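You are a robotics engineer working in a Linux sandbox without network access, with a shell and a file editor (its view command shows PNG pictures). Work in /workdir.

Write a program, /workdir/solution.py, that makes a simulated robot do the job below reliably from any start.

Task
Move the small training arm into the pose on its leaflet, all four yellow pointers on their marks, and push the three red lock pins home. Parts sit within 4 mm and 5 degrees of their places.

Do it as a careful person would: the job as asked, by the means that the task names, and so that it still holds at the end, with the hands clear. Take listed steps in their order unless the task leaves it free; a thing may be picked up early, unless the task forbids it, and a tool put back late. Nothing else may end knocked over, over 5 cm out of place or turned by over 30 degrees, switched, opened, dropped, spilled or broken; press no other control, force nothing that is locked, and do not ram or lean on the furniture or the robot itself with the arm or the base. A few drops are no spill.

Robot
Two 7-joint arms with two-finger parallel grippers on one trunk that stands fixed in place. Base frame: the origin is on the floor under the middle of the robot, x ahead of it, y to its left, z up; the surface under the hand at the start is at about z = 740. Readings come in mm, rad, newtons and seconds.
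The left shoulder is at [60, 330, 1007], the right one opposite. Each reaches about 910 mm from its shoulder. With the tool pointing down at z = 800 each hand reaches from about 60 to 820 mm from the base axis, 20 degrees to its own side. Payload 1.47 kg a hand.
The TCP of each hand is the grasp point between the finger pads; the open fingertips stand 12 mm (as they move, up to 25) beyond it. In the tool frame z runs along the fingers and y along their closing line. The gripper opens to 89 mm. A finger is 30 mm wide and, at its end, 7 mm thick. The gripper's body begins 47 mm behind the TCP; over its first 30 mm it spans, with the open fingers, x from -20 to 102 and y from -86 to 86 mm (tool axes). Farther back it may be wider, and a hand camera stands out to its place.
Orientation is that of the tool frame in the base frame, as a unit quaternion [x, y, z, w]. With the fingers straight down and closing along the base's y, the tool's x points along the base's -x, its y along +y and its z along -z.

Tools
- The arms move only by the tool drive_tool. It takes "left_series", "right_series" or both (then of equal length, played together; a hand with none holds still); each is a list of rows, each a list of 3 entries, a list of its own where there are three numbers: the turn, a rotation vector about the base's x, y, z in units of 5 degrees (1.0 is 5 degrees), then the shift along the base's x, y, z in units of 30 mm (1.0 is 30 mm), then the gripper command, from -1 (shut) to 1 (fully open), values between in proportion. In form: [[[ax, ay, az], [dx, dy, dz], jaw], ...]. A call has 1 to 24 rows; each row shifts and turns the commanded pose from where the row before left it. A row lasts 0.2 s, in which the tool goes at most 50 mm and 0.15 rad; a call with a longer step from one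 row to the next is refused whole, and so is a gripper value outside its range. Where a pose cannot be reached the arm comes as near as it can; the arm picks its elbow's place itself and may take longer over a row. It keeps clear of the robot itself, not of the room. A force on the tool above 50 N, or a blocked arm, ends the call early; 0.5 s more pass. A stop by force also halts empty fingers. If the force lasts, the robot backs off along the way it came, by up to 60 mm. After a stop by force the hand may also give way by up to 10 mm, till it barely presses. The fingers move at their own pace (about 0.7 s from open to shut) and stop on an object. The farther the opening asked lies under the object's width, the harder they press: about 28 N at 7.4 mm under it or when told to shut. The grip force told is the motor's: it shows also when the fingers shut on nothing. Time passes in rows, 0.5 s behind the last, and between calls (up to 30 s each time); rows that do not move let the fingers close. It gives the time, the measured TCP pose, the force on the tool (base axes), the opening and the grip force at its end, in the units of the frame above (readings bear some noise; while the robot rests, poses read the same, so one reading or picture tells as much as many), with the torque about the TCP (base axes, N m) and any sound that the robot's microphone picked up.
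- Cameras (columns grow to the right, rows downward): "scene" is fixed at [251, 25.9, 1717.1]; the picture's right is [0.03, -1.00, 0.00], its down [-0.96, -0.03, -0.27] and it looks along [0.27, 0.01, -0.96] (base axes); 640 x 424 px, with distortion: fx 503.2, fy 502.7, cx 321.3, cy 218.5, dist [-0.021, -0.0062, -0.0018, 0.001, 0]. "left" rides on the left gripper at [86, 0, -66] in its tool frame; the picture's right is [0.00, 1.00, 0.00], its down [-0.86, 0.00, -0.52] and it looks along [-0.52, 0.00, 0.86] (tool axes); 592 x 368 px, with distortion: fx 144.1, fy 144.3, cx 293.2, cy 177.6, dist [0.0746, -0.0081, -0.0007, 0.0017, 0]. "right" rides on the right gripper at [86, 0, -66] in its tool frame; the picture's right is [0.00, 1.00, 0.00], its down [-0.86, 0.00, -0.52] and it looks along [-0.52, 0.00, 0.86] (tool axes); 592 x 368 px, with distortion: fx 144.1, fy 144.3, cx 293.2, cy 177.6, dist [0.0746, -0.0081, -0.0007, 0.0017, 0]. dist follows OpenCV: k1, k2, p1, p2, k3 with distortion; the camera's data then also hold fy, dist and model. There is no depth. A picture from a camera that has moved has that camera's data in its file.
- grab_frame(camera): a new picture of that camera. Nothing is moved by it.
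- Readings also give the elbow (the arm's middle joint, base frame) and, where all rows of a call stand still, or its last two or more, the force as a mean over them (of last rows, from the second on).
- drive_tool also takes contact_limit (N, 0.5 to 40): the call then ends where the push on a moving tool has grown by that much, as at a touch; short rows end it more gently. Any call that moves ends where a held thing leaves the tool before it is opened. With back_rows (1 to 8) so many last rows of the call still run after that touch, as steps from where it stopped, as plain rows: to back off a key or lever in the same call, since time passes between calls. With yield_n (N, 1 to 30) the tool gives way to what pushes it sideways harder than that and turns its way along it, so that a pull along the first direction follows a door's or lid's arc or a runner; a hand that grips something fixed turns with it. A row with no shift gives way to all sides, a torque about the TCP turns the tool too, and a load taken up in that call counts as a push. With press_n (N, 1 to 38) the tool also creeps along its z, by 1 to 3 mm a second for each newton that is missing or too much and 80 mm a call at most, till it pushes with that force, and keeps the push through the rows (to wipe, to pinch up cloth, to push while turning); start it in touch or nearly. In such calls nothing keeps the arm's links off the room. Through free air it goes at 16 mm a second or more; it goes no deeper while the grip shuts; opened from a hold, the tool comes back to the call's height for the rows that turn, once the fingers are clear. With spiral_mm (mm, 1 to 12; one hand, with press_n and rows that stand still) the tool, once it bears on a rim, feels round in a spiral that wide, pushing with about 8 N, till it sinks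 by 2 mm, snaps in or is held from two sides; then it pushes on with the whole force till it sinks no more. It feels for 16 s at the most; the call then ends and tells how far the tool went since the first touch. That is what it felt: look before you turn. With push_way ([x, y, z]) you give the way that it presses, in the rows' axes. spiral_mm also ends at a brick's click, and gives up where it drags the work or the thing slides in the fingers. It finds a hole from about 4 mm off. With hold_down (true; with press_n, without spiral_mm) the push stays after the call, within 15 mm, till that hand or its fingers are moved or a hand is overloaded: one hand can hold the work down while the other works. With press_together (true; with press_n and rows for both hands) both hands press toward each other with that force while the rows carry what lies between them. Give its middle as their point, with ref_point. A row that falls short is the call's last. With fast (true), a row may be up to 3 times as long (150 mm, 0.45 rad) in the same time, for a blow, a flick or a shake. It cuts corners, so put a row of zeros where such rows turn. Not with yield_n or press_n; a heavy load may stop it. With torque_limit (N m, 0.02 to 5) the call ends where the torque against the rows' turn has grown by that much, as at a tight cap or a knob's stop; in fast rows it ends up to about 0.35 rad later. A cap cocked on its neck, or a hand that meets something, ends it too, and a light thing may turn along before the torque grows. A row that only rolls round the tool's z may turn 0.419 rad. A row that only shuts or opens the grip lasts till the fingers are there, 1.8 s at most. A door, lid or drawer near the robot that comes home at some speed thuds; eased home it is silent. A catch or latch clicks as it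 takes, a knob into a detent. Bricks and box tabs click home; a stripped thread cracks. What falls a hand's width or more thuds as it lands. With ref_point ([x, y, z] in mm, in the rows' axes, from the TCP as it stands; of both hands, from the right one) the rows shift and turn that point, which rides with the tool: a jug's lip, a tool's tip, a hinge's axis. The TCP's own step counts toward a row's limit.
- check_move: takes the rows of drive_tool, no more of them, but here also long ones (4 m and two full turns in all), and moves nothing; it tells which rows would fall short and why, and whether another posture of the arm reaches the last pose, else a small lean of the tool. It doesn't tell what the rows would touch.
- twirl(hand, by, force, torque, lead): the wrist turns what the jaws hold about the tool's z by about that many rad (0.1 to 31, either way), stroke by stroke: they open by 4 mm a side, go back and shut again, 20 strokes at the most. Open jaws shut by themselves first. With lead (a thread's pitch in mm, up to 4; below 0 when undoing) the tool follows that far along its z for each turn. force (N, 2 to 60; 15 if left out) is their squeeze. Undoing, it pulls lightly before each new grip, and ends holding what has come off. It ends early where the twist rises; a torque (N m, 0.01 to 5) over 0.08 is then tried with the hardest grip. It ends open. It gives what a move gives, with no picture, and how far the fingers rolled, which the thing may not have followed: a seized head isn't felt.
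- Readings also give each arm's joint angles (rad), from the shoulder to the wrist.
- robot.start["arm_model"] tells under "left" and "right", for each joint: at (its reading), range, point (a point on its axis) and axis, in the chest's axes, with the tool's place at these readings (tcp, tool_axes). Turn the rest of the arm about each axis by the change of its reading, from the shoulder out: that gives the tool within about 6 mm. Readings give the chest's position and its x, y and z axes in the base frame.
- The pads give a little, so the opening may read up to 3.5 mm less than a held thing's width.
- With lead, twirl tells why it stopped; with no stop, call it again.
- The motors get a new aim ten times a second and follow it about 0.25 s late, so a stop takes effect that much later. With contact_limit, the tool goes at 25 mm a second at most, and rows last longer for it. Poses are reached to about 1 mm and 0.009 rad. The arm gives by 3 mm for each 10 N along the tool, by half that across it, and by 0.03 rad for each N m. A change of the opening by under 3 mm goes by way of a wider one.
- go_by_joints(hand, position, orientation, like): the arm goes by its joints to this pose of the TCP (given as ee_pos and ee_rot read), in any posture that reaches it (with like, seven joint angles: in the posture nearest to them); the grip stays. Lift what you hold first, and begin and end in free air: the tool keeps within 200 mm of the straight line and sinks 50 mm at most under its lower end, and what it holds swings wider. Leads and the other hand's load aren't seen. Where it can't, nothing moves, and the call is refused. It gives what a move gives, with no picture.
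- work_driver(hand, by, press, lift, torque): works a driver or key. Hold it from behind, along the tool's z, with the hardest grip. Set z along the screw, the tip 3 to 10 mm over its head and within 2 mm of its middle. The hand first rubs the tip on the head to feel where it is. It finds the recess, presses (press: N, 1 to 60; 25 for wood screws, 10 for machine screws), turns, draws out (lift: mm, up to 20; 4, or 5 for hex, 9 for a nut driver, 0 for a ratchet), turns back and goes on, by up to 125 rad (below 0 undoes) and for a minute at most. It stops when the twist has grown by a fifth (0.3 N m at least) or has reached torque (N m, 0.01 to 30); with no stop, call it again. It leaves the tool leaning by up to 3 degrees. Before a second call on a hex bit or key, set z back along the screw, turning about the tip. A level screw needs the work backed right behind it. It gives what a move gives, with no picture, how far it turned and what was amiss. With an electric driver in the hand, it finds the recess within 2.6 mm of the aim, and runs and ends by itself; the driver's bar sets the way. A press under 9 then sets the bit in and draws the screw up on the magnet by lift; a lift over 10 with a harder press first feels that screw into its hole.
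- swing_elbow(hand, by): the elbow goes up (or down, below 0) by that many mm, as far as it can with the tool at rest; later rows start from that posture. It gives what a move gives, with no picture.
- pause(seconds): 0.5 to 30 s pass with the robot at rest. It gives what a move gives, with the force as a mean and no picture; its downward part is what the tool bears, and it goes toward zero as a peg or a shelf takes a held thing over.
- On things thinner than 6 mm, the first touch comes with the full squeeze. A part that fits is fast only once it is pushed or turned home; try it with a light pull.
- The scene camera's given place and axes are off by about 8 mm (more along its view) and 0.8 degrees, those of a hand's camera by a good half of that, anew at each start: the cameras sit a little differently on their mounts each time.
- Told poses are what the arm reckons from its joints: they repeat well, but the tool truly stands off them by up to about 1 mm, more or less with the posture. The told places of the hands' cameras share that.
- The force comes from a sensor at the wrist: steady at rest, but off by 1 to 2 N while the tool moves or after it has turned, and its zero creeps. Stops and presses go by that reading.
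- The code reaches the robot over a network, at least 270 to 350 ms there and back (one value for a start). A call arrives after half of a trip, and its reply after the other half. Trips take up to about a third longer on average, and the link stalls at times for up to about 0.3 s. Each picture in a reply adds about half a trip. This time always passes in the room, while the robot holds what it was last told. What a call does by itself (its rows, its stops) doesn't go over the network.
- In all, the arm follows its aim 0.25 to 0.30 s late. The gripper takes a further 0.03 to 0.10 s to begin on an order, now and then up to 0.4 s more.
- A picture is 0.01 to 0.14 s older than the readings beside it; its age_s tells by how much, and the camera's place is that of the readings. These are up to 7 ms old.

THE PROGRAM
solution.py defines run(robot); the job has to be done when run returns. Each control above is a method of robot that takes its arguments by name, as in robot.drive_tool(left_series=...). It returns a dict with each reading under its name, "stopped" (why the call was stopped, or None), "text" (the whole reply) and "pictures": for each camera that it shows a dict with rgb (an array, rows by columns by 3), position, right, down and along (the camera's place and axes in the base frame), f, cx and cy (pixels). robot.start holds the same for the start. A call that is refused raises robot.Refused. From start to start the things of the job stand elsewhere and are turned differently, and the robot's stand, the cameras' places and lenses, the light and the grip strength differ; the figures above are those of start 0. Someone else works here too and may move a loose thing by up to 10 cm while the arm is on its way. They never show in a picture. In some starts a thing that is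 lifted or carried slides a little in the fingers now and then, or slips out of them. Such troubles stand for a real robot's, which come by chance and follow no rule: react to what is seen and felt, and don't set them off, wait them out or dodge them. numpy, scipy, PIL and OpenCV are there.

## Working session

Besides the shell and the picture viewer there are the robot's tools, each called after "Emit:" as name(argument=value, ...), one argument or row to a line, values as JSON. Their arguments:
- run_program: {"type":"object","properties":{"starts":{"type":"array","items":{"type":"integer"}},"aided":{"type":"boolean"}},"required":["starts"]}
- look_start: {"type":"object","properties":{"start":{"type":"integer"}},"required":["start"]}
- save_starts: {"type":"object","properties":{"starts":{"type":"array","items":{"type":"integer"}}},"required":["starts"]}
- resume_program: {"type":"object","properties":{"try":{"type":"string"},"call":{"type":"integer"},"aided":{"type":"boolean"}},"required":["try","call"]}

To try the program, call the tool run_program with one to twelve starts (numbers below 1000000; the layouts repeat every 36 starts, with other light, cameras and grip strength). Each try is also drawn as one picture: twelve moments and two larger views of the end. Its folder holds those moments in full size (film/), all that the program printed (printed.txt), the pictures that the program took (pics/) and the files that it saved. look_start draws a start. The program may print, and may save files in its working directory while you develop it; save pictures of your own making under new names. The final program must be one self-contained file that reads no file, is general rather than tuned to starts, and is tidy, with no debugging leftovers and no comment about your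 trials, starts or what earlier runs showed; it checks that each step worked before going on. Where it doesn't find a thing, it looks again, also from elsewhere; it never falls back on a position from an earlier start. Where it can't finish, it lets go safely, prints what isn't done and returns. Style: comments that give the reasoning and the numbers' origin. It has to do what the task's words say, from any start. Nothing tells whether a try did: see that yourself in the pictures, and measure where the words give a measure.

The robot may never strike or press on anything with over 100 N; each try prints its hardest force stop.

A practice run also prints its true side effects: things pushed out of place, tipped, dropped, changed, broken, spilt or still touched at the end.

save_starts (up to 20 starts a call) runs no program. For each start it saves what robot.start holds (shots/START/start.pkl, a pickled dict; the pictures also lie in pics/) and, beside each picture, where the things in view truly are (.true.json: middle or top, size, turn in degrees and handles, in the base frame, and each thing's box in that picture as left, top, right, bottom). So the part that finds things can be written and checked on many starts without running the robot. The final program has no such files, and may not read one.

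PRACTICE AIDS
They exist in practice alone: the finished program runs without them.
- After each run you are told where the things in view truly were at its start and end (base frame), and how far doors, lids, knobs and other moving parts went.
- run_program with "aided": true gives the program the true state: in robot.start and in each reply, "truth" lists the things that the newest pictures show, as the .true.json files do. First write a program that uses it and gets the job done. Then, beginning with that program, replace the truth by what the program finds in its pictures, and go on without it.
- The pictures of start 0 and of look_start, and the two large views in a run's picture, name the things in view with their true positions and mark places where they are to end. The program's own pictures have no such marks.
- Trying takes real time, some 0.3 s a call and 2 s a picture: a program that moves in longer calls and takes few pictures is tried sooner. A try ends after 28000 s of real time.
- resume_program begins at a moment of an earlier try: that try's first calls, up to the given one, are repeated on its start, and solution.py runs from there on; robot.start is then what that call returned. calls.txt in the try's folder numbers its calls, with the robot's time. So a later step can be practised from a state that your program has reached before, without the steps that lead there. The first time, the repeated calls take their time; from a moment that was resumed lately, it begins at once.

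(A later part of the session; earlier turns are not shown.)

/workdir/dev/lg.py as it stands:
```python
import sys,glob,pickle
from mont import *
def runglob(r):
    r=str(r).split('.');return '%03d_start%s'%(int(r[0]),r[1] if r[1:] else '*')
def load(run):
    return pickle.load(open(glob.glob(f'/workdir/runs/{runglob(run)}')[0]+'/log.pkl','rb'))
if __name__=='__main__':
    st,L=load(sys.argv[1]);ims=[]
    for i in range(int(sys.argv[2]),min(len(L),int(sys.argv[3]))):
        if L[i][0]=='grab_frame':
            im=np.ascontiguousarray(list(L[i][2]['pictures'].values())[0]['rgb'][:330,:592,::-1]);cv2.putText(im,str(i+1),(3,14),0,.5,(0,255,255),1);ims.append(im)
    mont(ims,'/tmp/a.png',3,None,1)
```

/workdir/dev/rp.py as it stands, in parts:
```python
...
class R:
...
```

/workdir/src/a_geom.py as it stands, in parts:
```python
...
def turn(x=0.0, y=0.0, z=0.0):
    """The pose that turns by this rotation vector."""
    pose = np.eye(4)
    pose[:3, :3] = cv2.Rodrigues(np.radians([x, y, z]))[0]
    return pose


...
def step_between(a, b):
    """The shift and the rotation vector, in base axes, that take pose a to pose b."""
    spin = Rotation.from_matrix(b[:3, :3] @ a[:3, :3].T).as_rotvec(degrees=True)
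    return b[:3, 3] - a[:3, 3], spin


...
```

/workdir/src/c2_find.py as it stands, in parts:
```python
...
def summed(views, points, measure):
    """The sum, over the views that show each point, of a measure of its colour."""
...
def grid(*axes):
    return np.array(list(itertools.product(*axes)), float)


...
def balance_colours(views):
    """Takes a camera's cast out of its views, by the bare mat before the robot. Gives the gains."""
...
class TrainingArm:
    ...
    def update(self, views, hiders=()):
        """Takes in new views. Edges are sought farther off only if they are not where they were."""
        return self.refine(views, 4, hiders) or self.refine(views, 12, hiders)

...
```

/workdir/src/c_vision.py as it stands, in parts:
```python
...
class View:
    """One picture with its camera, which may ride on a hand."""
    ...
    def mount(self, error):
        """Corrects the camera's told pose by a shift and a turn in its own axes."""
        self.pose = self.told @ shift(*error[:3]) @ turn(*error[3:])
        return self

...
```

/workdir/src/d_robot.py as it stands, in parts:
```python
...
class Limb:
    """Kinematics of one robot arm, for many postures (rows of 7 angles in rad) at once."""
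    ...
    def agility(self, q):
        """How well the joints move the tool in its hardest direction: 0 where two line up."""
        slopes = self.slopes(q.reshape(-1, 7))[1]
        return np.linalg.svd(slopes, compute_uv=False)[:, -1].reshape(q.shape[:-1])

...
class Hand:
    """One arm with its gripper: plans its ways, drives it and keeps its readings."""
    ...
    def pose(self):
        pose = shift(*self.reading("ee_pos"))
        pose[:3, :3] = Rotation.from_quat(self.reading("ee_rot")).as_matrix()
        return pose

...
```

Emit:
run_program(
  starts=[405,738,368,1008,1047,1085,1123,1161,1199,1237],
  aided=true,
)

```text
start 405: the program ran to its end; ended at 431 s after 206 calls; force stops 0; side effects: none; picture: runs/027_start405/film.png
truly, at the start (base frame, mm): lock pin middle [652.0, 127.0, 748.0], turned 125.0 degrees; lock pin middle [376.0, 148.0, 748.0], turned 8.0 degrees; lock pin middle [554.0, -35.0, 748.0], turned 52.0 degrees; green forearm middle [567.0, -146.0, 903.0], turned to -96.0 degrees (shut -105.0, open 20.0); blue upper arm middle [598.0, -182.0, 871.0], turned to 43.0 degrees (shut 30.0, open 120.0); training arm turntable middle [625.0, -216.0, 819.0], turned to 40.0 degrees (shut -60.0, open 60.0); orange claw middle [526.0, -97.0, 829.0], turned to 45.0 degrees (shut -80.0, open 80.0); black plug middle [622.0, -403.0, 746.0], turned -90.0 degrees; black lead middle [525.0, -430.0, 743.0]; black plug middle [622.0, -457.0, 746.0], turned -90.0 degrees; brass thumb nut middle [455.0, 335.0, 748.0], turned 90.0 degrees; blue gear motor middle [555.0, 335.0, 751.0], turned -90.0 degrees; red plug middle [622.0, -513.0, 746.0], turned -90.0 degrees; brass thumb nut middle [449.0, 395.0, 748.0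], turned 90.0 degrees; leaflet middle [841.0, -79.0, 873.0], turned -97.0 degrees; red lead middle [525.0, -540.0, 743.0]
truly, at the end (base frame, mm): lock pin middle [594.0, -207.0, 859.0], turned 90.0 degrees; lock pin middle [594.0, -192.0, 916.0], turned -90.0 degrees; lock pin middle [569.0, -272.0, 805.0], turned 165.0 degrees; brass thumb nut middle [455.0, 455.0, 748.0], turned 90.0 degrees; spacer sleeve middle [460.0, 530.0, 754.0], turned 90.0 degrees; green forearm middle [625.0, -177.0, 947.0], turned to -49.6 degrees (shut -105.0, open 20.0); brass thumb nut middle [449.0, 395.0, 748.0], turned 90.0 degrees; blue upper arm middle [625.0, -200.0, 888.0], turned to 75.1 degrees (shut 30.0, open 120.0); black lead middle [525.0, -430.0, 743.0]; rover wheel middle [556.0, 415.0, 771.0], turned -180.0 degrees; brass thumb nut middle [455.0, 335.0, 748.0], turned 90.0 degrees; training arm turntable middle [624.0, -216.0, 819.0], turned to -0.4 degrees (shut -60.0, open 60.0); red lead middle [525.0, -540.0, 743.0]; orange claw middle [626.0, -87.0, 981.0], turned to -59.7 degrees (shut -80.0, open 80.0); blue gear motor middle [555.0, 335.0, 751.0], turned -90.0 degrees; black plug middle [622.0, -403.0, 746.0], turned -90.0 degrees
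truly, parts that move: green forearm turns from -105 (shut) to 20 (open) degrees: -96 at the start, -96.2 to -49 on the way, -49.6 at the end; blue upper arm turns from 30 (shut) to 120 (open) degrees: 43 at the start, 42.9 to 75.5 on the way, 75.1 at the end; training arm turntable turns from -60 (shut) to 60 (open) degrees: 40 at the start, -0.4 to 40 on the way, -0.4 at the end; orange claw turns from -80 (shut) to 80 (open) degrees: 45 at the start, -59.7 to 45 on the way, -59.7 at the end
Setback: the pin is no longer where it was
Done.

start 738: the program ran to its end; ended at 1558 s after 642 calls; force stops 0; side effects: pose pin base on the floor; picture: runs/027_start738/film.png
truly, at the start (base frame, mm): lock pin middle [480.0, 184.0, 748.0], turned 62.0 degrees; lock pin middle [550.0, 75.0, 748.0], turned -77.0 degrees; lock pin middle [684.0, 120.0, 748.0], turned -42.0 degrees; green forearm middle [567.0, -46.0, 903.0], turned to -96.0 degrees (shut -105.0, open 20.0); blue upper arm middle [598.0, -82.0, 871.0], turned to 43.0 degrees (shut 30.0, open 120.0); orange claw middle [526.0, 3.0, 829.0], turned to 45.0 degrees (shut -80.0, open 80.0); training arm turntable middle [625.0, -116.0, 819.0], turned to 40.0 degrees (shut -60.0, open 60.0); brass thumb nut middle [455.0, 435.0, 748.0], turned 90.0 degrees; blue gear motor middle [555.0, 435.0, 751.0], turned -90.0 degrees; black lead middle [525.0, -330.0, 743.0]
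truly, at the end (base frame, mm): lock pin middle [569.0, -173.0, 805.0], turned -150.0 degrees; lock pin middle [594.0, -108.0, 859.0], turned -89.0 degrees; brass thumb nut middle [449.0, 495.0, 748.0], turned 90.0 degrees; brass thumb nut middle [455.0, 435.0, 748.0], turned 90.0 degrees; brass thumb nut middle [455.0, 555.0, 748.0], turned 90.0 degrees; rover wheel middle [556.0, 515.0, 771.0], turned -180.0 degrees; black lead middle [525.0, -330.0, 743.0]; spacer sleeve middle [460.0, 630.0, 754.0], turned 90.0 degrees; red lead middle [525.0, -440.0, 743.0]; blue gear motor middle [555.0, 435.0, 751.0], turned -90.0 degrees; black plug middle [622.0, -357.0, 746.0], turned -90.0 degrees; red plug middle [622.0, -413.0, 746.0], turned -90.0 degrees; black plug middle [622.0, -303.0, 746.0], turned -90.0 degrees; green forearm middle [625.0, -77.0, 948.0], turned to -49.7 degrees (shut -105.0, open 20.0); red plug middle [622.0, -467.0, 746.0], turned -90.0 degrees; blue upper arm middle [625.0, -100.0, 888.0], turned to 75.3 degrees (shut 30.0, open 120.0)
truly, parts that move: green forearm turns from -105 (shut) to 20 (open) degrees: -96 at the start, -96.3 to -49.4 on the way, -49.7 at the end; blue upper arm turns from 30 (shut) to 120 (open) degrees: 43 at the start, 42.9 to 75.4 on the way, 75.3 at the end; orange claw turns from -80 (shut) to 80 (open) degrees: 45 at the start, -60.9 to 45 on the way, -60.9 at the end; training arm turntable turns from -60 (shut) to 60 (open) degrees: 40 at the start, 0.3 to 40 on the way, 0.3 at the end
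Setback: the right hand did not arrive: stopped in row 9 (right hand): the held thing left the tool
Setback: no loose pin is in sight and within reach
Setback: no loose pin is in sight and within reach
Setback: no loose pin is in sight and within reach
Setback: no loose pin is in sight and within reach
Setback: no loose pin is in sight and within reach
Setback: no loose pin is in sight and within reach
Setback: no loose pin is in sight and within reach
Setback: no loose pin is in sight and within reach
Setback: no loose pin is in sight and within reach
Setback: no loose pin is in sight and within reach
Setback: no loose pin is in sight and within reach
Setback: no loose pin is in sight and within reach
Setback: no loose pin is in sight and within reach
Setback: no loose pin is in sight and within reach
Setback: no loose pin is in sight and within reach
Setback: no loose pin is in sight and within reach
Setback: no loose pin is in sight and within reach
Setback: no loose pin is in sight and within reach
Setback: no loose pin is in sight and within reach
Setback: no loose pin is in sight and within reach
Not done: the elbow's pin is not home

start 368: the program ran to its end; ended at 380 s after 175 calls; force stops 0; side effects: none; picture: runs/027_start368/film.png
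truly, at the start (base frame, mm): lock pin middle [746.0, 154.0, 748.0], turned 75.0 degrees; lock pin middle [545.0, 31.0, 748.0], turned 109.0 degrees; lock pin middle [615.0, -9.0, 748.0], turned -119.0 degrees; green forearm middle [667.0, -146.0, 903.0], turned to -96.0 degrees (shut -105.0, open 20.0); orange claw middle [626.0, -97.0, 829.0], turned to 45.0 degrees (shut -80.0, open 80.0); brass thumb nut middle [555.0, 335.0, 748.0], turned 90.0 degrees; blue upper arm middle [698.0, -182.0, 871.0], turned to 43.0 degrees (shut 30.0, open 120.0); brass thumb nut middle [549.0, 395.0, 748.0], turned 90.0 degrees; blue gear motor middle [655.0, 335.0, 751.0], turned -90.0 degrees; brass thumb nut middle [555.0, 455.0, 748.0], turned 90.0 degrees
truly, at the end (base frame, mm): lock pin middle [384.0, 44.0, 748.0], turned -51.0 degrees; lock pin middle [545.0, 31.0, 748.0], turned 109.0 degrees; lock pin middle [615.0, -9.0, 748.0], turned -119.0 degrees; brass thumb nut middle [555.0, 455.0, 748.0], turned 90.0 degrees; spacer sleeve middle [560.0, 530.0, 754.0], turned 90.0 degrees; brass thumb nut middle [549.0, 395.0, 748.0], turned 90.0 degrees; brass thumb nut middle [555.0, 335.0, 748.0], turned 90.0 degrees; black lead middle [625.0, -430.0, 743.0]; green forearm middle [725.0, -177.0, 948.0], turned to -49.1 degrees (shut -105.0, open 20.0); rover wheel middle [656.0, 415.0, 771.0], turned -180.0 degrees; blue upper arm middle [725.0, -200.0, 888.0], turned to 75.4 degrees (shut 30.0, open 120.0); red lead middle [625.0, -540.0, 743.0]; training arm turntable middle [724.0, -216.0, 819.0], turned to 0.0 degrees (shut -60.0, open 60.0); blue gear motor middle [655.0, 335.0, 751.0], turned -90.0 degrees; orange claw middle [725.0, -88.0, 982.0], turned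 to -60.6 degrees (shut -80.0, open 80.0)
truly, parts that move: green forearm turns from -105 (shut) to 20 (open) degrees: -96 at the start, -96.3 to -49 on the way, -49.1 at the end; orange claw turns from -80 (shut) to 80 (open) degrees: 45 at the start, -60.7 to 45 on the way, -60.6 at the end; blue upper arm turns from 30 (shut) to 120 (open) degrees: 43 at the start, 42.9 to 75.5 on the way, 75.4 at the end; training arm turntable turns from -60 (shut) to 60 (open) degrees: 40 at the start, -0.3 to 40 on the way, 0 at the end
Setback: the right hand did not arrive: stopped in row 7 (right hand): the held thing left the tool
Setback: the pin slipped out of the fingers
Setback: the right hand did not arrive: stopped in row 24 (right hand): the held thing left the tool
Setback: the right hand did not arrive: it fell short
Setback: the right hand did not arrive: it fell short
Setback: the right hand did not arrive: it fell short
Setback: the right hand did not arrive: it fell short
Setback: the right hand did not arrive: it fell short
Setback: the right hand did not arrive: it fell short
Setback: the right hand did not arrive: it fell short
Setback: the right hand did not arrive: it fell short
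Setback: the right hand did not arrive: it fell short
Setback: the right hand did not arrive: it fell short
Setback: the right hand did not arrive: it fell short
Setback: the right hand did not arrive: it fell short
Setback: the right hand did not arrive: it fell short
Setback: the right hand did not arrive: it fell short
Setback: the right hand did not arrive: it fell short
Setback: the right hand did not arrive: it fell short
Setback: the right hand did not arrive: it fell short
Setback: the right hand did not arrive: it fell short
Setback: the right hand did not arrive: it fell short
Setback: the right hand did not arrive: it fell short
Setback: the right hand did not arrive: it fell short
Not done: the turntable's pin is not home; the shoulder's pin is not home; the elbow's pin is not home

start 1008: the program ran to its end; ended at 505 s after 229 calls; force stops 0; side effects: none; picture: runs/027_start1008/film.png
truly, at the start (base frame, mm): lock pin middle [672.0, 47.0, 748.0], turned 81.0 degrees; lock pin middle [492.0, 135.0, 748.0], turned -33.0 degrees; lock pin middle [667.0, -32.0, 748.0], turned 7.0 degrees; green forearm middle [567.0, -96.0, 903.0], turned to -96.0 degrees (shut -105.0, open 20.0); blue upper arm middle [598.0, -132.0, 871.0], turned to 43.0 degrees (shut 30.0, open 120.0); orange claw middle [526.0, -47.0, 829.0], turned to 45.0 degrees (shut -80.0, open 80.0); training arm turntable middle [625.0, -166.0, 819.0], turned to 40.0 degrees (shut -60.0, open 60.0); black lead middle [525.0, -380.0, 743.0]; black plug middle [622.0, -353.0, 746.0], turned -90.0 degrees; black plug middle [622.0, -407.0, 746.0], turned -90.0 degrees; brass thumb nut middle [455.0, 385.0, 748.0], turned 90.0 degrees; red lead middle [525.0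, -490.0, 743.0]
truly, at the end (base frame, mm): lock pin middle [594.0, -157.0, 859.0], turned -90.0 degrees; lock pin middle [594.0, -141.0, 916.0], turned -90.0 degrees; lock pin middle [569.0, -222.0, 805.0], turned 117.0 degrees; brass thumb nut middle [449.0, 445.0, 748.0], turned 90.0 degrees; brass thumb nut middle [455.0, 505.0, 748.0], turned 90.0 degrees; spacer sleeve middle [460.0, 580.0, 754.0], turned 90.0 degrees; brass thumb nut middle [455.0, 385.0, 748.0], turned 90.0 degrees; rover wheel middle [556.0, 465.0, 771.0], turned -180.0 degrees; black lead middle [525.0, -380.0, 743.0]; red lead middle [525.0, -490.0, 743.0]; green forearm middle [625.0, -126.0, 947.0], turned to -50.4 degrees (shut -105.0, open 20.0); blue upper arm middle [625.0, -149.0, 888.0], turned to 74.7 degrees (shut 30.0, open 120.0); blue gear motor middle [555.0, 385.0, 751.0], turned -90.0 degrees; black plug middle [622.0, -353.0, 746.0], turned -90.0 degrees; black plug middle [622.0, -407.0, 746.0], turned -90.0 degrees; training arm turntable middle [624.0, -166.0, 819.0], turned to -0.4 degrees (shut -60.0, open 60.0)
truly, parts that move: green forearm turns from -105 (shut) to 20 (open) degrees: -96 at the start, -96.3 to -49.4 on the way, -50.4 at the end; blue upper arm turns from 30 (shut) to 120 (open) degrees: 43 at the start, 43 to 75.6 on the way, 74.7 at the end; orange claw turns from -80 (shut) to 80 (open) degrees: 45 at the start, -60 to 45 on the way, -60 at the end; training arm turntable turns from -60 (shut) to 60 (open) degrees: 40 at the start, -0.5 to 40 on the way, -0.4 at the end
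Setback: the pin is no longer where it was
Setback: the right hand did not arrive: stopped in row 12 (right hand): the held thing left the tool
Done.

start 1047: the program ran to its end; ended at 477 s after 220 calls; force stops 0; side effects: none; picture: runs/027_start1047/film.png
truly, at the start (base frame, mm): lock pin middle [614.0, -18.0, 748.0], turned 177.0 degrees; lock pin middle [689.0, 87.0, 748.0], turned 148.0 degrees; lock pin middle [532.0, -48.0, 748.0], turned 158.0 degrees; green forearm middle [567.0, -146.0, 903.0], turned to -96.0 degrees (shut -105.0, open 20.0); blue upper arm middle [598.0, -182.0, 871.0], turned to 43.0 degrees (shut 30.0, open 120.0); brass thumb nut middle [455.0, 335.0, 748.0], turned 90.0 degrees; orange claw middle [526.0, -97.0, 829.0], turned to 45.0 degrees (shut -80.0, open 80.0); blue gear motor middle [555.0, 335.0, 751.0], turned -90.0 degrees; brass thumb nut middle [449.0, 395.0, 748.0], turned 90.0 degrees; training arm turntable middle [625.0, -216.0, 819.0], turned to 40.0 degrees (shut -60.0, open 60.0); rover wheel middle [556.0, 415.0, 771.0], turned -180.0 degrees; radio module middle [665.0, 310.0, 760.0], turned -88.0 degrees; brass thumb nut middle [455.0, 455.0, 748.0], turned 90.0 degrees; black lead middle [525.0, -430.0, 743.0]; range sensor middle [724.0, 370.0, 754.0], turned -92.0 degrees; driver module middle [675.0, 430.0, 750.0], turned -84.0 degrees
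truly, at the end (base frame, mm): lock pin middle [594.0, -192.0, 916.0], turned -90.0 degrees; lock pin middle [569.0, -272.0, 805.0], turned -141.0 degrees; lock pin middle [594.0, -207.0, 859.0], turned 89.0 degrees; brass thumb nut middle [455.0, 455.0, 748.0], turned 90.0 degrees; spacer sleeve middle [460.0, 530.0, 754.0], turned 90.0 degrees; green forearm middle [625.0, -177.0, 948.0], turned to -49.3 degrees (shut -105.0, open 20.0); brass thumb nut middle [449.0, 395.0, 748.0], turned 90.0 degrees; blue upper arm middle [625.0, -200.0, 888.0], turned to 75.1 degrees (shut 30.0, open 120.0); black lead middle [525.0, -430.0, 743.0]; rover wheel middle [556.0, 415.0, 771.0], turned -180.0 degrees; brass thumb nut middle [455.0, 335.0, 748.0], turned 90.0 degrees; training arm turntable middle [624.0, -216.0, 819.0], turned to -0.4 degrees (shut -60.0, open 60.0); red lead middle [525.0, -540.0, 743.0]; orange claw middle [626.0, -87.0, 981.0], turned to -60.2 degrees (shut -80.0, open 80.0); blue gear motor middle [555.0, 335.0, 751.0], turned -90.0 degrees; black plug middle [622.0, -403.0, 746.0], turned -90.0 degrees
truly, parts that move: green forearm turns from -105 (shut) to 20 (open) degrees: -96 at the start, -96.2 to -48.7 on the way, -49.3 at the end; blue upper arm turns from 30 (shut) to 120 (open) degrees: 43 at the start, 42.8 to 75.6 on the way, 75.1 at the end; orange claw turns from -80 (shut) to 80 (open) degrees: 45 at the start, -60.2 to 45 on the way, -60.2 at the end; training arm turntable turns from -60 (shut) to 60 (open) degrees: 40 at the start, -0.4 to 40.4 on the way, -0.4 at the end
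Setback: the pin is no longer where it was
Setback: the pin is no longer where it was
Done.

start 1085: the program ran to its end; ended at 446 s after 197 calls; force stops 0; side effects: none; picture: runs/027_start1085/film.png
truly, at the start (base frame, mm): lock pin middle [663.0, 250.0, 748.0], turned -58.0 degrees; lock pin middle [614.0, 18.0, 748.0], turned 166.0 degrees; lock pin middle [487.0, 12.0, 748.0], turned -31.0 degrees; green forearm middle [567.0, -96.0, 903.0], turned to -96.0 degrees (shut -105.0, open 20.0); blue upper arm middle [598.0, -133.0, 871.0], turned to 43.0 degrees (shut 30.0, open 120.0); orange claw middle [526.0, -47.0, 829.0], turned to 45.0 degrees (shut -80.0, open 80.0); training arm turntable middle [625.0, -166.0, 819.0], turned to 40.0 degrees (shut -60.0, open 60.0); brass thumb nut middle [455.0, 385.0, 748.0], turned 90.0 degrees; black lead middle [525.0, -380.0, 743.0]; brass thumb nut middle [449.0, 445.0, 748.0], turned 90.0 degrees; blue gear motor middle [555.0, 385.0, 751.0], turned -90.0 degrees; black plug middle [622.0, -353.0, 746.0], turned -90.0 degrees; rover wheel middle [556.0, 465.0, 771.0], turned -180.0 degrees; leaflet middle [811.0, -24.0, 873.0], turned -77.0 degrees; brass thumb nut middle [455.0, 505.0, 748.0], turned 90.0 degrees; black plug middle [622.0, -407.0, 746.0], turned -90.0 degrees
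truly, at the end (base frame, mm): lock pin middle [594.0, -142.0, 916.0], turned -89.0 degrees; lock pin middle [569.0, -222.0, 805.0], turned -171.0 degrees; lock pin middle [594.0, -157.0, 859.0], turned -90.0 degrees; brass thumb nut middle [449.0, 445.0, 748.0], turned 90.0 degrees; brass thumb nut middle [455.0, 505.0, 748.0], turned 90.0 degrees; spacer sleeve middle [460.0, 580.0, 754.0], turned 90.0 degrees; brass thumb nut middle [455.0, 385.0, 748.0], turned 90.0 degrees; rover wheel middle [556.0, 465.0, 771.0], turned -180.0 degrees; black lead middle [525.0, -380.0, 743.0]; red lead middle [525.0, -490.0, 743.0]; green forearm middle [625.0, -126.0, 947.0], turned to -50.6 degrees (shut -105.0, open 20.0); blue upper arm middle [625.0, -150.0, 888.0], turned to 75.0 degrees (shut 30.0, open 120.0); blue gear motor middle [555.0, 385.0, 751.0], turned -90.0 degrees; black plug middle [622.0, -353.0, 746.0], turned -90.0 degrees; black plug middle [622.0, -407.0, 746.0], turned -90.0 degrees; training arm turntable middle [624.0, -166.0, 819.0], turned to -0.5 degrees (shut -60.0, open 60.0)
truly, parts that move: green forearm turns from -105 (shut) to 20 (open) degrees: -96 at the start, -96.2 to -49.6 on the way, -50.6 at the end; blue upper arm turns from 30 (shut) to 120 (open) degrees: 43 at the start, 43 to 75.4 on the way, 75 at the end; orange claw turns from -80 (shut) to 80 (open) degrees: 45 at the start, -59.8 to 45 on the way, -59.8 at the end; training arm turntable turns from -60 (shut) to 60 (open) degrees: 40 at the start, -0.5 to 40 on the way, -0.5 at the end
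Done.

start 1123: the program ran to its end; ended at 416 s after 193 calls; force stops 0; side effects: none; picture: runs/027_start1123/film.png
truly, at the start (base frame, mm): lock pin middle [554.0, -96.0, 748.0], turned -78.0 degrees; lock pin middle [647.0, -43.0, 748.0], turned -155.0 degrees; lock pin middle [567.0, -188.0, 748.0], turned -87.0 degrees; green forearm middle [617.0, -296.0, 903.0], turned to -96.0 degrees (shut -105.0, open 20.0); orange claw middle [576.0, -247.0, 829.0], turned to 45.0 degrees (shut -80.0, open 80.0); brass thumb nut middle [505.0, 185.0, 748.0], turned 90.0 degrees; blue upper arm middle [648.0, -332.0, 871.0], turned to 43.0 degrees (shut 30.0, open 120.0); blue gear motor middle [605.0, 185.0, 751.0], turned -90.0 degrees; brass thumb nut middle [499.0, 245.0, 748.0], turned 90.0 degrees; rover wheel middle [606.0, 265.0, 771.0], turned -180.0 degrees; brass thumb nut middle [505.0, 305.0, 748.0], turned 90.0 degrees; radio module middle [715.0, 160.0, 760.0], turned -88.0 degrees; training arm turntable middle [675.0, -366.0, 819.0], turned to 40.0 degrees (shut -60.0, open 60.0)
truly, at the end (base frame, mm): lock pin middle [644.0, -357.0, 859.0], turned -90.0 degrees; lock pin middle [644.0, -342.0, 916.0], turned 92.0 degrees; lock pin middle [619.0, -422.0, 805.0], turned 144.0 degrees; green forearm middle [675.0, -327.0, 947.0], turned to -49.7 degrees (shut -105.0, open 20.0); orange claw middle [676.0, -237.0, 980.0], turned to -60.4 degrees (shut -80.0, open 80.0); blue upper arm middle [675.0, -350.0, 888.0], turned to 75.1 degrees (shut 30.0, open 120.0); spacer sleeve middle [510.0, 380.0, 754.0], turned 90.0 degrees; training arm turntable middle [674.0, -366.0, 819.0], turned to -0.4 degrees (shut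 -60.0, open 60.0); brass thumb nut middle [505.0, 305.0, 748.0], turned 90.0 degrees; brass thumb nut middle [499.0, 245.0, 748.0], turned 90.0 degrees; black lead middle [575.0, -580.0, 743.0]; rover chassis middle [680.0, 430.0, 780.0], turned -90.0 degrees; rover wheel middle [606.0, 265.0, 771.0], turned -180.0 degrees; brass thumb nut middle [505.0, 185.0, 748.0], turned 90.0 degrees
truly, parts that move: green forearm turns from -105 (shut) to 20 (open) degrees: -96 at the start, -96.2 to -49 on the way, -49.7 at the end; orange claw turns from -80 (shut) to 80 (open) degrees: 45 at the start, -60.4 to 45 on the way, -60.4 at the end; blue upper arm turns from 30 (shut) to 120 (open) degrees: 43 at the start, 42.7 to 75.6 on the way, 75.1 at the end; training arm turntable turns from -60 (shut) to 60 (open) degrees: 40 at the start, -0.9 to 40 on the way, -0.4 at the end
Setback: the pin is no longer where it was
Done.

start 1161: the program ran to its end; ended at 547 s after 250 calls; force stops 0; side effects: none; picture: runs/027_start1161/film.png
truly, at the start (base frame, mm): lock pin middle [652.0, 127.0, 748.0], turned 125.0 degrees; lock pin middle [376.0, 148.0, 748.0], turned 8.0 degrees; lock pin middle [554.0, -35.0, 748.0], turned 52.0 degrees; green forearm middle [567.0, -146.0, 903.0], turned to -96.0 degrees (shut -105.0, open 20.0); brass thumb nut middle [455.0, 335.0, 748.0], turned 90.0 degrees; orange claw middle [526.0, -97.0, 829.0], turned to 45.0 degrees (shut -80.0, open 80.0); blue upper arm middle [598.0, -182.0, 871.0], turned to 43.0 degrees (shut 30.0, open 120.0); blue gear motor middle [555.0, 335.0, 751.0], turned -90.0 degrees; brass thumb nut middle [449.0, 395.0, 748.0], turned 90.0 degrees; rover wheel middle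 [556.0, 415.0, 771.0], turned -180.0 degrees; radio module middle [665.0, 310.0, 760.0], turned -88.0 degrees; training arm turntable middle [625.0, -216.0, 819.0], turned to 40.0 degrees (shut -60.0, open 60.0); brass thumb nut middle [455.0, 455.0, 748.0], turned 90.0 degrees; range sensor middle [724.0, 370.0, 754.0], turned -92.0 degrees; driver module middle [675.0, 430.0, 750.0], turned -84.0 degrees; spacer sleeve middle [460.0, 530.0, 754.0], turned 90.0 degrees
truly, at the end (base frame, mm): lock pin middle [569.0, -273.0, 805.0], turned 45.0 degrees; lock pin middle [594.0, -192.0, 916.0], turned -90.0 degrees; lock pin middle [594.0, -207.0, 859.0], turned -96.0 degrees; brass thumb nut middle [455.0, 455.0, 748.0], turned 90.0 degrees; spacer sleeve middle [460.0, 530.0, 754.0], turned 90.0 degrees; brass thumb nut middle [449.0, 395.0, 748.0], turned 90.0 degrees; green forearm middle [625.0, -176.0, 947.0], turned to -50.2 degrees (shut -105.0, open 20.0); blue upper arm middle [625.0, -199.0, 888.0], turned to 74.6 degrees (shut 30.0, open 120.0); black lead middle [525.0, -430.0, 743.0]; rover wheel middle [556.0, 415.0, 771.0], turned -180.0 degrees; brass thumb nut middle [455.0, 335.0, 748.0], turned 90.0 degrees; training arm turntable middle [624.0, -216.0, 819.0], turned to 0.1 degrees (shut -60.0, open 60.0); red lead middle [525.0, -540.0, 743.0]; orange claw middle [625.0, -85.0, 979.0], turned to -59.6 degrees (shut -80.0, open 80.0); blue gear motor middle [555.0, 335.0, 751.0], turned -90.0 degrees; black plug middle [622.0, -403.0, 746.0], turned -90.0 degrees
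truly, parts that move: green forearm turns from -105 (shut) to 20 (open) degrees: -96 at the start, -96.2 to -49.4 on the way, -50.2 at the end; orange claw turns from -80 (shut) to 80 (open) degrees: 45 at the start, -59.6 to 45 on the way, -59.6 at the end; blue upper arm turns from 30 (shut) to 120 (open) degrees: 43 at the start, 42.7 to 75 on the way, 74.6 at the end; training arm turntable turns from -60 (shut) to 60 (open) degrees: 40 at the start, 0.1 to 40.2 on the way, 0.1 at the end
Setback: the right hand did not arrive: stopped in row 6 (right hand): the held thing left the tool
Setback: the pin is no longer where it was
Setback: the right hand did not arrive: stopped in row 8 (right hand): the held thing left the tool
Done.

start 1199: the program ran to its end; ended at 446 s after 192 calls; force stops 0; side effects: none; picture: runs/027_start1199/film.png
truly, at the start (base frame, mm): lock pin middle [533.0, 67.0, 748.0], turned -116.0 degrees; lock pin middle [759.0, 321.0, 748.0], turned 101.0 degrees; lock pin middle [462.0, 325.0, 748.0], turned -9.0 degrees; green forearm middle [567.0, 4.0, 903.0], turned to -96.0 degrees (shut -105.0, open 20.0); blue upper arm middle [598.0, -32.0, 871.0], turned to 43.0 degrees (shut 30.0, open 120.0); orange claw middle [526.0, 53.0, 829.0], turned to 45.0 degrees (shut -80.0, open 80.0); training arm turntable middle [625.0, -66.0, 819.0], turned to 40.0 degrees (shut -60.0, open 60.0); brass thumb nut middle [455.0, 485.0, 748.0], turned 90.0 degrees; blue gear motor middle [555.0, 485.0, 751.0], turned -90.0 degrees; brass thumb nut middle [449.0, 545.0, 748.0], turned 90.0 degrees; rover wheel middle [555.0, 565.0, 771.0], turned -180.0 degrees; radio module middle [665.0, 460.0, 760.0], turned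 -88.0 degrees; black lead middle [525.0, -280.0, 743.0]; brass thumb nut middle [455.0, 605.0, 748.0], turned 90.0 degrees; black plug middle [622.0, -253.0, 746.0], turned -90.0 degrees
truly, at the end (base frame, mm): lock pin middle [594.0, -57.0, 859.0], turned -90.0 degrees; lock pin middle [569.0, -122.0, 805.0], turned -116.0 degrees; lock pin middle [594.0, -42.0, 916.0], turned -90.0 degrees; brass thumb nut middle [455.0, 485.0, 748.0], turned 90.0 degrees; brass thumb nut middle [449.0, 545.0, 748.0], turned 90.0 degrees; red lead middle [525.0, -390.0, 743.0]; brass thumb nut middle [455.0, 605.0, 748.0], turned 90.0 degrees; rover wheel middle [555.0, 565.0, 771.0], turned -180.0 degrees; black lead middle [525.0, -280.0, 743.0]; blue gear motor middle [555.0, 485.0, 751.0], turned -90.0 degrees; spacer sleeve middle [460.0, 680.0, 754.0], turned 90.0 degrees; red plug middle [622.0, -363.0, 746.0], turned -90.0 degrees; red plug middle [622.0, -417.0, 746.0], turned -90.0 degrees; black plug middle [622.0, -307.0, 746.0], turned -90.0 degrees; black plug middle [622.0, -253.0, 746.0], turned -90.0 degrees; radio module middle [665.0, 460.0, 760.0], turned -88.0 degrees
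truly, parts that move: green forearm turns from -105 (shut) to 20 (open) degrees: -96 at the start, -96.2 to -48.3 on the way, -50 at the end; blue upper arm turns from 30 (shut) to 120 (open) degrees: 43 at the start, 42.9 to 75.6 on the way, 75 at the end; orange claw turns from -80 (shut) to 80 (open) degrees: 45 at the start, -60.5 to 45 on the way, -60.5 at the end; training arm turntable turns from -60 (shut) to 60 (open) degrees: 40 at the start, -0.5 to 40 on the way, -0.4 at the end
Done.

start 1237: the program ran to its end; ended at 361 s after 169 calls; force stops 0; side effects: none; picture: runs/027_start1237/film.png
truly, at the start (base frame, mm): lock pin middle [629.0, -16.0, 748.0], turned -178.0 degrees; lock pin middle [445.0, -120.0, 748.0], turned 111.0 degrees; lock pin middle [458.0, -70.0, 748.0], turned 108.0 degrees; green forearm middle [567.0, -146.0, 903.0], turned to -96.0 degrees (shut -105.0, open 20.0); blue upper arm middle [598.0, -182.0, 871.0], turned to 43.0 degrees (shut 30.0, open 120.0); orange claw middle [526.0, -97.0, 829.0], turned to 45.0 degrees (shut -80.0, open 80.0); training arm turntable middle [625.0, -216.0, 819.0], turned to 40.0 degrees (shut -60.0, open 60.0); brass thumb nut middle [455.0, 335.0, 748.0], turned 90.0 degrees; black lead middle [525.0, -430.0, 743.0]; black plug middle [622.0, -403.0, 746.0], turned -90.0 degrees
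truly, at the end (base frame, mm): lock pin middle [594.0, -191.0, 916.0], turned -90.0 degrees; lock pin middle [569.0, -272.0, 805.0], turned -180.0 degrees; lock pin middle [594.0, -207.0, 859.0], turned -90.0 degrees; brass thumb nut middle [455.0, 455.0, 748.0], turned 90.0 degrees; spacer sleeve middle [460.0, 530.0, 754.0], turned 90.0 degrees; green forearm middle [625.0, -175.0, 947.0], turned to -50.0 degrees (shut -105.0, open 20.0); brass thumb nut middle [449.0, 395.0, 748.0], turned 90.0 degrees; blue upper arm middle [625.0, -199.0, 888.0], turned to 74.5 degrees (shut 30.0, open 120.0); black lead middle [525.0, -430.0, 743.0]; rover wheel middle [556.0, 415.0, 771.0], turned -180.0 degrees; brass thumb nut middle [455.0, 335.0, 748.0], turned 90.0 degrees; training arm turntable middle [624.0, -216.0, 819.0], turned to -0.4 degrees (shut -60.0, open 60.0); red lead middle [525.0, -540.0, 743.0]; orange claw middle [626.0, -85.0, 978.0], turned to -60.2 degrees (shut -80.0, open 80.0); blue gear motor middle [555.0, 335.0, 751.0], turned -90.0 degrees; black plug middle [622.0, -403.0, 746.0], turned -90.0 degrees
truly, parts that move: green forearm turns from -105 (shut) to 20 (open) degrees: -96 at the start, -96.2 to -49.6 on the way, -50 at the end; blue upper arm turns from 30 (shut) to 120 (open) degrees: 43 at the start, 42.8 to 75.1 on the way, 74.5 at the end; orange claw turns from -80 (shut) to 80 (open) degrees: 45 at the start, -60.2 to 45 on the way, -60.2 at the end; training arm turntable turns from -60 (shut) to 60 (open) degrees: 40 at the start, -0.4 to 40 on the way, -0.4 at the end
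Done.
```

```bash
cd /workdir/dev && export OMP_NUM_THREADS=1 && grep -v -e refine -e seen -e touch ../runs/027_start368/notes.txt | cut -c1-150| head -56 | tail -42; echo; grep -v -e refine -e seen -e touch ../runs/027_start738/notes.txt | grep -B12 -A3 STOP | cut -c1-150; cat t34.py
```

```text
  210 91 find_pin [448.6 -44.7 748. ] 89.67
  214 92 grip right 16.0 15.0 [448.4 -76.8 841.5] 0.0
  227 100 pick right 1 True
  230 101 STOP stopped in row 7 (right hand): the held thing left the tool; the commanded pose is now the measured one
  230 101 insert TROUBLE the right hand did not arrive: stopped in row 7 (right hand): the held thing left the tool
  230 101 step TROUBLE the right hand did not arrive: stopped in row 7 (right hand): the held thing left the tool
  241 108 measure {}
  252 112 close [449.8 -60.1 748. ] right True
  252 112 find_pin [448.4 -46.4 748. ] 97.81
  256 113 grip right 16.0 15.0 [452.8 -78.2 841.5] 0.0
  269 121 pick TROUBLE the pin slipped out of the fingers
  269 121 step TROUBLE the pin slipped out of the fingers
  270 122 STOP stopped in row 1 (right hand): the held thing left the tool; the commanded pose is now the measured one
  294 134 measure {}
  302 138 close [449.8 -65.3 748. ] right True
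  302 138 find_pin [448.9 -50.7 748. ] 98.38
  311 140 grip right 16.0 15.0 [453.6 -82.5 841.5] 0.0
  324 148 pick right 1 True
  331 149 STOP stopped in row 24 (right hand): the held thing left the tool; the commanded pose is now the measured one
  331 149 insert TROUBLE the right hand did not arrive: stopped in row 24 (right hand): the held thing left the tool
  331 149 step TROUBLE the right hand did not arrive: stopped in row 24 (right hand): the held thing left the tool
  346 155 measure TROUBLE the right hand did not arrive: it fell short
  346 155 step TROUBLE the right hand did not arrive: it fell short
  350 156 measure TROUBLE the right hand did not arrive: it fell short
  350 156 step TROUBLE the right hand did not arrive: it fell short
  351 157 measure TROUBLE the right hand did not arrive: it fell short
  351 157 step TROUBLE the right hand did not arrive: it fell short
  352 158 measure TROUBLE the right hand did not arrive: it fell short
  352 158 step TROUBLE the right hand did not arrive: it fell short
  354 159 measure TROUBLE the right hand did not arrive: it fell short
  354 159 step TROUBLE the right hand did not arrive: it fell short
  356 160 measure TROUBLE the right hand did not arrive: it fell short
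  356 160 step TROUBLE the right hand did not arrive: it fell short
  357 161 measure TROUBLE the right hand did not arrive: it fell short
  357 161 step TROUBLE the right hand did not arrive: it fell short
  358 162 measure TROUBLE the right hand did not arrive: it fell short
  358 162 step TROUBLE the right hand did not arrive: it fell short
  360 163 measure TROUBLE the right hand did not arrive: it fell short
  360 163 step TROUBLE the right hand did not arrive: it fell short
  362 164 measure TROUBLE the right hand did not arrive: it fell short
  362 164 step TROUBLE the right hand did not arrive: it fell short
  363 165 measure TROUBLE the right hand did not arrive: it fell short

  330 150 pick right 1 True
  341 153 held [-0.9  0.3 -0.1]
  346 155 in [-9.4  0.1 -0.2]
  350 156 ['heard: snap']
  350 156 pushed 12 [ 1.4 -0.1 -0.1]
  354 159 insert shoulder None
  354 159 step
  373 166 measure {'turntable': 2.7, 'shoulder': 0.7}
  382 170 close [487.8 178.5 748. ] right True
  382 170 find_pin [476.9 184.5 748. ] 152.37
  390 171 grip right 16.0 15.0 [505.4 169.6 841.5] 0.0
  403 179 pick right 1 True
  406 180 STOP stopped in row 9 (right hand): the held thing left the tool; the commanded pose is now the measured one
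  406 180 ['heard: thud']
  406 180 insert TROUBLE the right hand did not arrive: stopped in row 9 (right hand): the held thing left the tool
  406 180 step TROUBLE the right hand did not arrive: stopped in row 9 (right hand): the held thing left the tool
from rp import *
for d in sorted(glob.glob('/workdir/runs/0*/log.pkl')):
    if int(d[14:17])<int(sys.argv[1]): continue
    st,L=pickle.load(open(d,'rb'));seen=[];ax=[t['centre'] for t in st.get('truth',[]) if 'turntable' in t['name']]
    if not ax: continue
    ax=np.array(ax[0])*[1,1,0]+[0,0,740]
    for i,(n,k,x) in enumerate(L):
        if 'held thing left' in (x['stopped'] or ''):
            s='left' if 'left_series' in k else 'right';new=None
            for n2,k2,x2 in L[i+1:]:
                if n2!='grab_frame': continue
                P=[t for t in x2.get('truth',[]) if t['name']=='lock pin' and all(np.linalg.norm(np.array(t['centre'])-p)>3 for p in seen[-30:])]
                if P: new=P[0];break
            print(d[14:26],i+1,'tool',(np.array(x[s+'_ee_pos'])-ax).round(),'->',new and (np.array(new['centre'])-ax,new['tilt']),x.get('heard'))
        if n=='grab_frame': seen+=[np.array(t['centre']) for t in x.get('truth',[]) if t['name']=='lock pin']
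```

```bash
cd /workdir/dev && export OMP_NUM_THREADS=1 && python - <<'E'
from rp import *
st,L=load('27.368');lb=Limb(st,'right')
print(lb.low,lb.high)
for i in (148,149,150,151,153,155,156,157,175):
    n,k,x=L[i-1]
    if n=='grab_frame': continue
    q=np.array(x['right_joint angles'])
    print(i,n,len(k.get('right_series',[])),x['right_ee_pos'],q,lb.agility(q),x['stopped'],x['time_s'])
print(L[154][2]['text']);print(L[155][2]['text'][:600]); print(np.array([r[0]+r[1] for r in L[155][1]['right_series']]))
st,L=load('27.738')
for i in (179,180):
    n,k,x=L[i-1];print(x['right_ee_pos'],x['right_ee_rot'])
print(np.array([r[0]+r[1] for r in L[179][1]['right_series']])*[5,5,5,30,30,30])
E
python t34.py 19
```

```text
[-3.05 -2.02 -3.05 -0.05 -3.05 -1.66 -3.05] [3.05 2.06 3.05 3.16 3.05 3.11 3.05]
148 drive_tool 5 [453.2, -82.3, 840.7] [ 1.48  0.26 -1.01  2.28  0.7   0.77  1.38] 0.2624147348937591 None 324.2
149 drive_tool 24 [596.9, -170.0, 874.1] [ 0.48  0.54 -0.62  2.02  1.58  1.4  -2.04] 0.420681117020373 stopped in row 24 (right hand): the held thing left the tool; the commanded pose is now the measured one 330.7
150 drive_tool 1 [595.2, -164.9, 873.8] [ 0.48  0.54 -0.62  2.02  1.58  1.41 -2.04] 0.42133774770949634 None 331.8
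151 drive_tool 11 [591.4, -269.0, 858.0] [ 0.95  0.3  -0.89  2.25  1.22  0.51 -0.74] 0.2605139293319088 None 335.2
153 drive_tool 24 [636.3, -248.0, 1004.8] [ 1.93 -0.12 -1.89  2.4  -0.46 -0.25 -2.04] 0.07284315718590917 None 341.9
155 drive_tool 9 [665.6, -157.3, 1068.5] [ 2.16 -0.23 -1.96  2.17 -0.65 -0.15 -1.94] 0.11510070573012307 None 345.8
156 drive_tool 12 [634.5, -330.1, 857.9] [ 2.13 -0.51 -2.18  2.17 -0.18  0.29 -1.43] 0.32453360287197286 None 349.6
157 drive_tool 1 [634.4, -330.6, 857.9] [ 2.13 -0.51 -2.18  2.17 -0.18  0.29 -1.43] 0.3230624619663612 None 351.1
175 drive_tool 9 [387.8, -374.4, 1060.1] [ 0.58 -0.95 -0.56  2.49 -0.42  1.18 -1.68] 0.4763237573132271 None 379.8
time_s: 345.8
left_ee_pos: [370.4, 480.3, 1059.6]
left_ee_rot: [0.969, -0.173, 0.172, 0.031]
left_ft_force: [-0.4, -0.4, 0.8]
left_wrist_torque: [0.06, 0.0, 0.03]
left_gripper_width: 31.6
left_finger_force: 0.0
left_joint angles: [-0.229, -0.681, -0.302, 2.428, 0.079, 1.136, -0.867]
left_elbow: [-84.9, 311.9, 1266.1]
right_ee_pos: [665.6, -157.3, 1068.5]
right_ee_rot: [0.189, 0.847, 0.299, 0.397]
right_ft_force: [1.1, 1.1, 0.0]
right_wrist_torque: [-0.09, 0.09, -0.09]
right_gripper_width: 0.0
right_finger_force: 22.4
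right_joint angles: [2.159, -0.23, -1.962, 2.175, -0.653, -0.154, -1.936]
right_elbow: [147.9, -375.2, 1287.8]
right joints allow a turn about the tool's z of: [6.283, -1.745]
chest position: [0.1, 0.2, 1007.0]
chest axes: [[1.0, 0.0001, 0.0], [-0.0001, 1.0, 0.0], [0.0, 0.0, 1.0]]
time_s: 349.6
left_ee_pos: [370.5, 480.3, 1059.5]
left_ee_rot: [0.969, -0.174, 0.172, 0.032]
left_ft_force: [-0.4, -0.2, 0.8]
left_wrist_torque: [0.04, -0.02, 0.03]
left_gripper_width: 31.6
left_finger_force: 0.0
left_joint angles: [-0.229, -0.681, -0.302, 2.428, 0.079, 1.136, -0.867]
left_elbow: [-84.9, 311.9, 1266.1]
right_ee_pos: [634.5, -330.1, 857.9]
right_ee_rot: [0.741, 0.621, 0.254, 0.021]
right_ft_force: [-0.4, 1.3, -0.7]
right_wrist_torque: [-0.11, -0.11, -0.12]
right_gripper_width: 0.0
right_finger_force: 22.5
right_joint angles: [2.128, -0.513, -2.178, 2.171, -0.176, 0.288, -1.431]
[[ 0.48  0.78 -0.83 -0.11 -0.23 -0.51]
 [ 0.68  0.84 -0.87 -0.08 -0.5  -0.59]
 [ 0.67  0.83 -0.86 -0.08 -0.5  -0.58]
 [ 0.71  0.88 -0.91 -0.09 -0.53 -0.62]
 [ 0.68  0.84 -0.87 -0.08 -0.5  -0.59]
 [ 0.63  0.78 -0.81 -0.08 -0.47 -0.55]
 [ 0.7   0.87 -0.9  -0.08 -0.52 -0.61]
 [ 0.68  0.85 -0.88 -0.08 -0.51 -0.59]
 [ 0.7   0.87 -0.91 -0.08 -0.52 -0.61]
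 [ 0.68  0.85 -0.88 -0.08 -0.51 -0.59]
 [ 0.68  0.84 -0.87 -0.08 -0.5  -0.59]
 [ 0.66  0.81 -0.84 -0.08 -0.49 -0.57]]
[505.2, 169.5, 841.7] [0.962, -0.236, -0.129, -0.032]
[444.8, 73.8, 906.8] [0.742, -0.571, -0.343, -0.077]
[[  1.     3.49  -5.06 -25.79 -11.54  18.27]
 [  0.85   3.58  -5.57 -10.82 -11.97  10.01]
 [  0.94   3.95  -6.16  -8.22 -13.22   8.93]
 [  0.92   3.86  -6.01  -5.67 -12.9    7.38]
 [  0.98   4.12  -6.42  -4.61 -13.78   7.05]
 [  0.9    3.77  -5.87  -3.2  -12.61   5.87]
 [  0.92   3.83  -5.97  -2.42 -12.82   5.49]
 [  0.9    3.76  -5.86  -1.67 -12.58   4.98]
 [  0.92   3.87  -6.03  -1.05 -12.94   4.75]
 [  0.94   3.94  -6.14  -0.43 -13.18   4.47]
 [  0.95   3.98  -6.2    0.2  -13.31   4.15]
 [  0.95   3.98  -6.2    0.9  -13.31   3.75]
 [  0.94   3.94  -6.14   1.52 -13.18   3.36]
 [  0.92   3.87  -6.03   2.12 -12.94   2.93]
 [  0.9    3.76  -5.86   2.71 -12.58   2.48]
 [  0.92   3.83  -5.97   3.48 -12.82   2.12]
 [  0.9    3.77  -5.87   4.25 -12.61   1.61]
 [  0.98   4.12  -6.42   5.75 -13.78   1.13]
 [  0.92   3.86  -6.01   6.74 -12.9    0.28]
 [  0.94   3.95  -6.16   9.31 -13.22  -1.08]
 [  0.85   3.58  -5.57  11.81 -11.97  -2.91]
 [  0.77   3.23  -5.03  27.21 -10.8  -12.09]]
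019_start12/ 231 tool [-173.   56.  136.] -> (array([-215.,  158.,    8.]), 90) thud
019_start12/ 252 tool [-220.  187.  101.] -> None None
021_start16/ 205 tool [-206.  156.  101.] -> (array([-211.,  160.,    8.]), 90) None
021_start22/ 120 tool [-133.   28.  112.] -> (array([-152.,  114.,    8.]), 90) None
024_start295 129 tool [-261.   34.  282.] -> (array([-218.,   13.,    8.]), 90) thud
024_start36/ 151 tool [-120.   40.  124.] -> (array([-102.,  189.,    8.]), 90) thud
025_start405 51 tool [-175.  226.   50.] -> (array([-143.,  180.,    8.]), 90) None
025_start479 155 tool [-109.   -7.  133.] -> (array([-113.,  100.,    8.]), 90) thud
025_start590 129 tool [-128.   19.  146.] -> (array([-111.,   84.,    8.]), 90) thud
025_start738 137 tool [-213.  -45.  107.] -> (array([-246.,   13.,    8.]), 90) None
025_start849 176 tool [-199.  151.  102.] -> (array([-151.,  130.,    8.]), 90) None
026_start2/l 188 tool [-176.  119.  101.] -> (array([-143.,  148.,    8.]), 90) None
027_start100 133 tool [-223.   18.  106.] -> (array([-253.,   99.,    8.]), 90) None
027_start116 27 tool [-58. 199. 101.] -> (array([-65., 192.,   8.]), 90) None
027_start116 215 tool [-159.  185.  129.] -> (array([-211.,  311.,    8.]), 90) thud
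027_start738 180 tool [-180.  190.  167.] -> (array([-124.,  326., -732.]), 90) thud
```

```bash
cd /workdir/dev && export OMP_NUM_THREADS=1 && cat > t38.py <<'E'
"how far the program's aim was from the measured pose after free moves, by the kind of the last resync"
from rp import *
import collections
D=collections.defaultdict(list)
for d in sorted(glob.glob('/workdir/runs/0*/log.pkl')):
    if int(d[14:17])<int(sys.argv[1]): continue
    st,L=pickle.load(open(d,'rb'));rd=dict(st);H={c:Hand(R(st),c,rd) for c in('left','right')};kind={c:'start' for c in H}
    for i,(n,k,x) in enumerate(L):
        if n=='grab_frame': continue
        rd.update(x);s=k.get('hand') or ('left' if 'left_series' in k else 'right');h=H[s]
        if n!='drive_tool': h.aim=h.pose();kind[s]='joints';continue
        for r in k[s+'_series']:
            a=turn(*np.array(r[0])*5)@h.aim;a[:3,3]=h.aim[:3,3]+np.array(r[1])*30;h.aim=a
        if x['stopped'] or 'press_n' in k or 'out of reach' in x['text']:
            h.aim=h.pose();kind[s]='left tool' if 'held thing' in (x['stopped'] or '') else 'press' if 'press_n' in k else 'contact%s'%k.get('contact_limit')
        elif len(k[s+'_series'])>8 and np.linalg.norm(x[s+'_ft_force'])<1.8 and 'contact_limit' not in k:
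            w,sp=step_between(h.aim,h.pose());D[kind[s]].append((np.linalg.norm(w),np.linalg.norm(sp),d[14:27],i+1))
for k,v in D.items():
    a=np.array([x[:2] for x in v]);print(k,len(v),np.percentile(a[:,0],[50,90,99,100]),np.percentile(a[:,1],[50,90,99,100]),max(v)[2:])
E
python t38.py 25; python - <<'E'
from rp import *
import json
for s in (0,1,8,18,7):
    st=pickle.load(open(f'/workdir/shots/{s}/start.pkl','rb'));rd=dict(st);h=Hand(R(st),'right',rd);v=View(st['pictures']['right'],h);balance_colours([v]);v.mount(np.zeros(6))
    out=[]
    for y in (-300,-150,0,100):
        P=grid(range(200,520,5),[y],[740]);m=summed([v],P,mat)>.5;out.append(P[m.argmax(),0])
    print(s,out)
E
```

```text
start 250 [0.84 1.53 2.25 3.13] [0.24 0.4  0.54 0.59] ('025_start405/', 39)
contact3 449 [0.95 1.54 2.28 2.86] [0.35 0.58 0.75 0.93] ('026_start1/lo', 125)
contact18 8 [0.82 2.86 4.3  4.46] [0.55 0.76 0.83 0.84] ('025_start368/', 133)
contact12 191 [1.08 1.61 2.07 2.57] [0.47 0.73 0.86 0.94] ('025_start442/', 202)
left tool 44 [1.13 4.6  6.46 6.68] [0.28 0.63 0.85 0.91] ('027_start368/', 156)
joints 19 [0.81 1.42 1.65 1.68] [0.35 0.59 0.83 0.87] ('025_start664/', 59)
press 2 [1.02 1.03 1.04 1.04] [0.21 0.25 0.26 0.26] ('025_start553/', 155)
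0 [np.float64(210.0), np.float64(210.0), np.float64(215.0), np.float64(220.0)]
1 [np.float64(245.0), np.float64(245.0), np.float64(245.0), np.float64(250.0)]
8 [np.float64(295.0), np.float64(300.0), np.float64(300.0), np.float64(300.0)]
18 [np.float64(200.0), np.float64(200.0), np.float64(200.0), np.float64(200.0)]
7 [np.float64(245.0), np.float64(245.0), np.float64(245.0), np.float64(200.0)]
```

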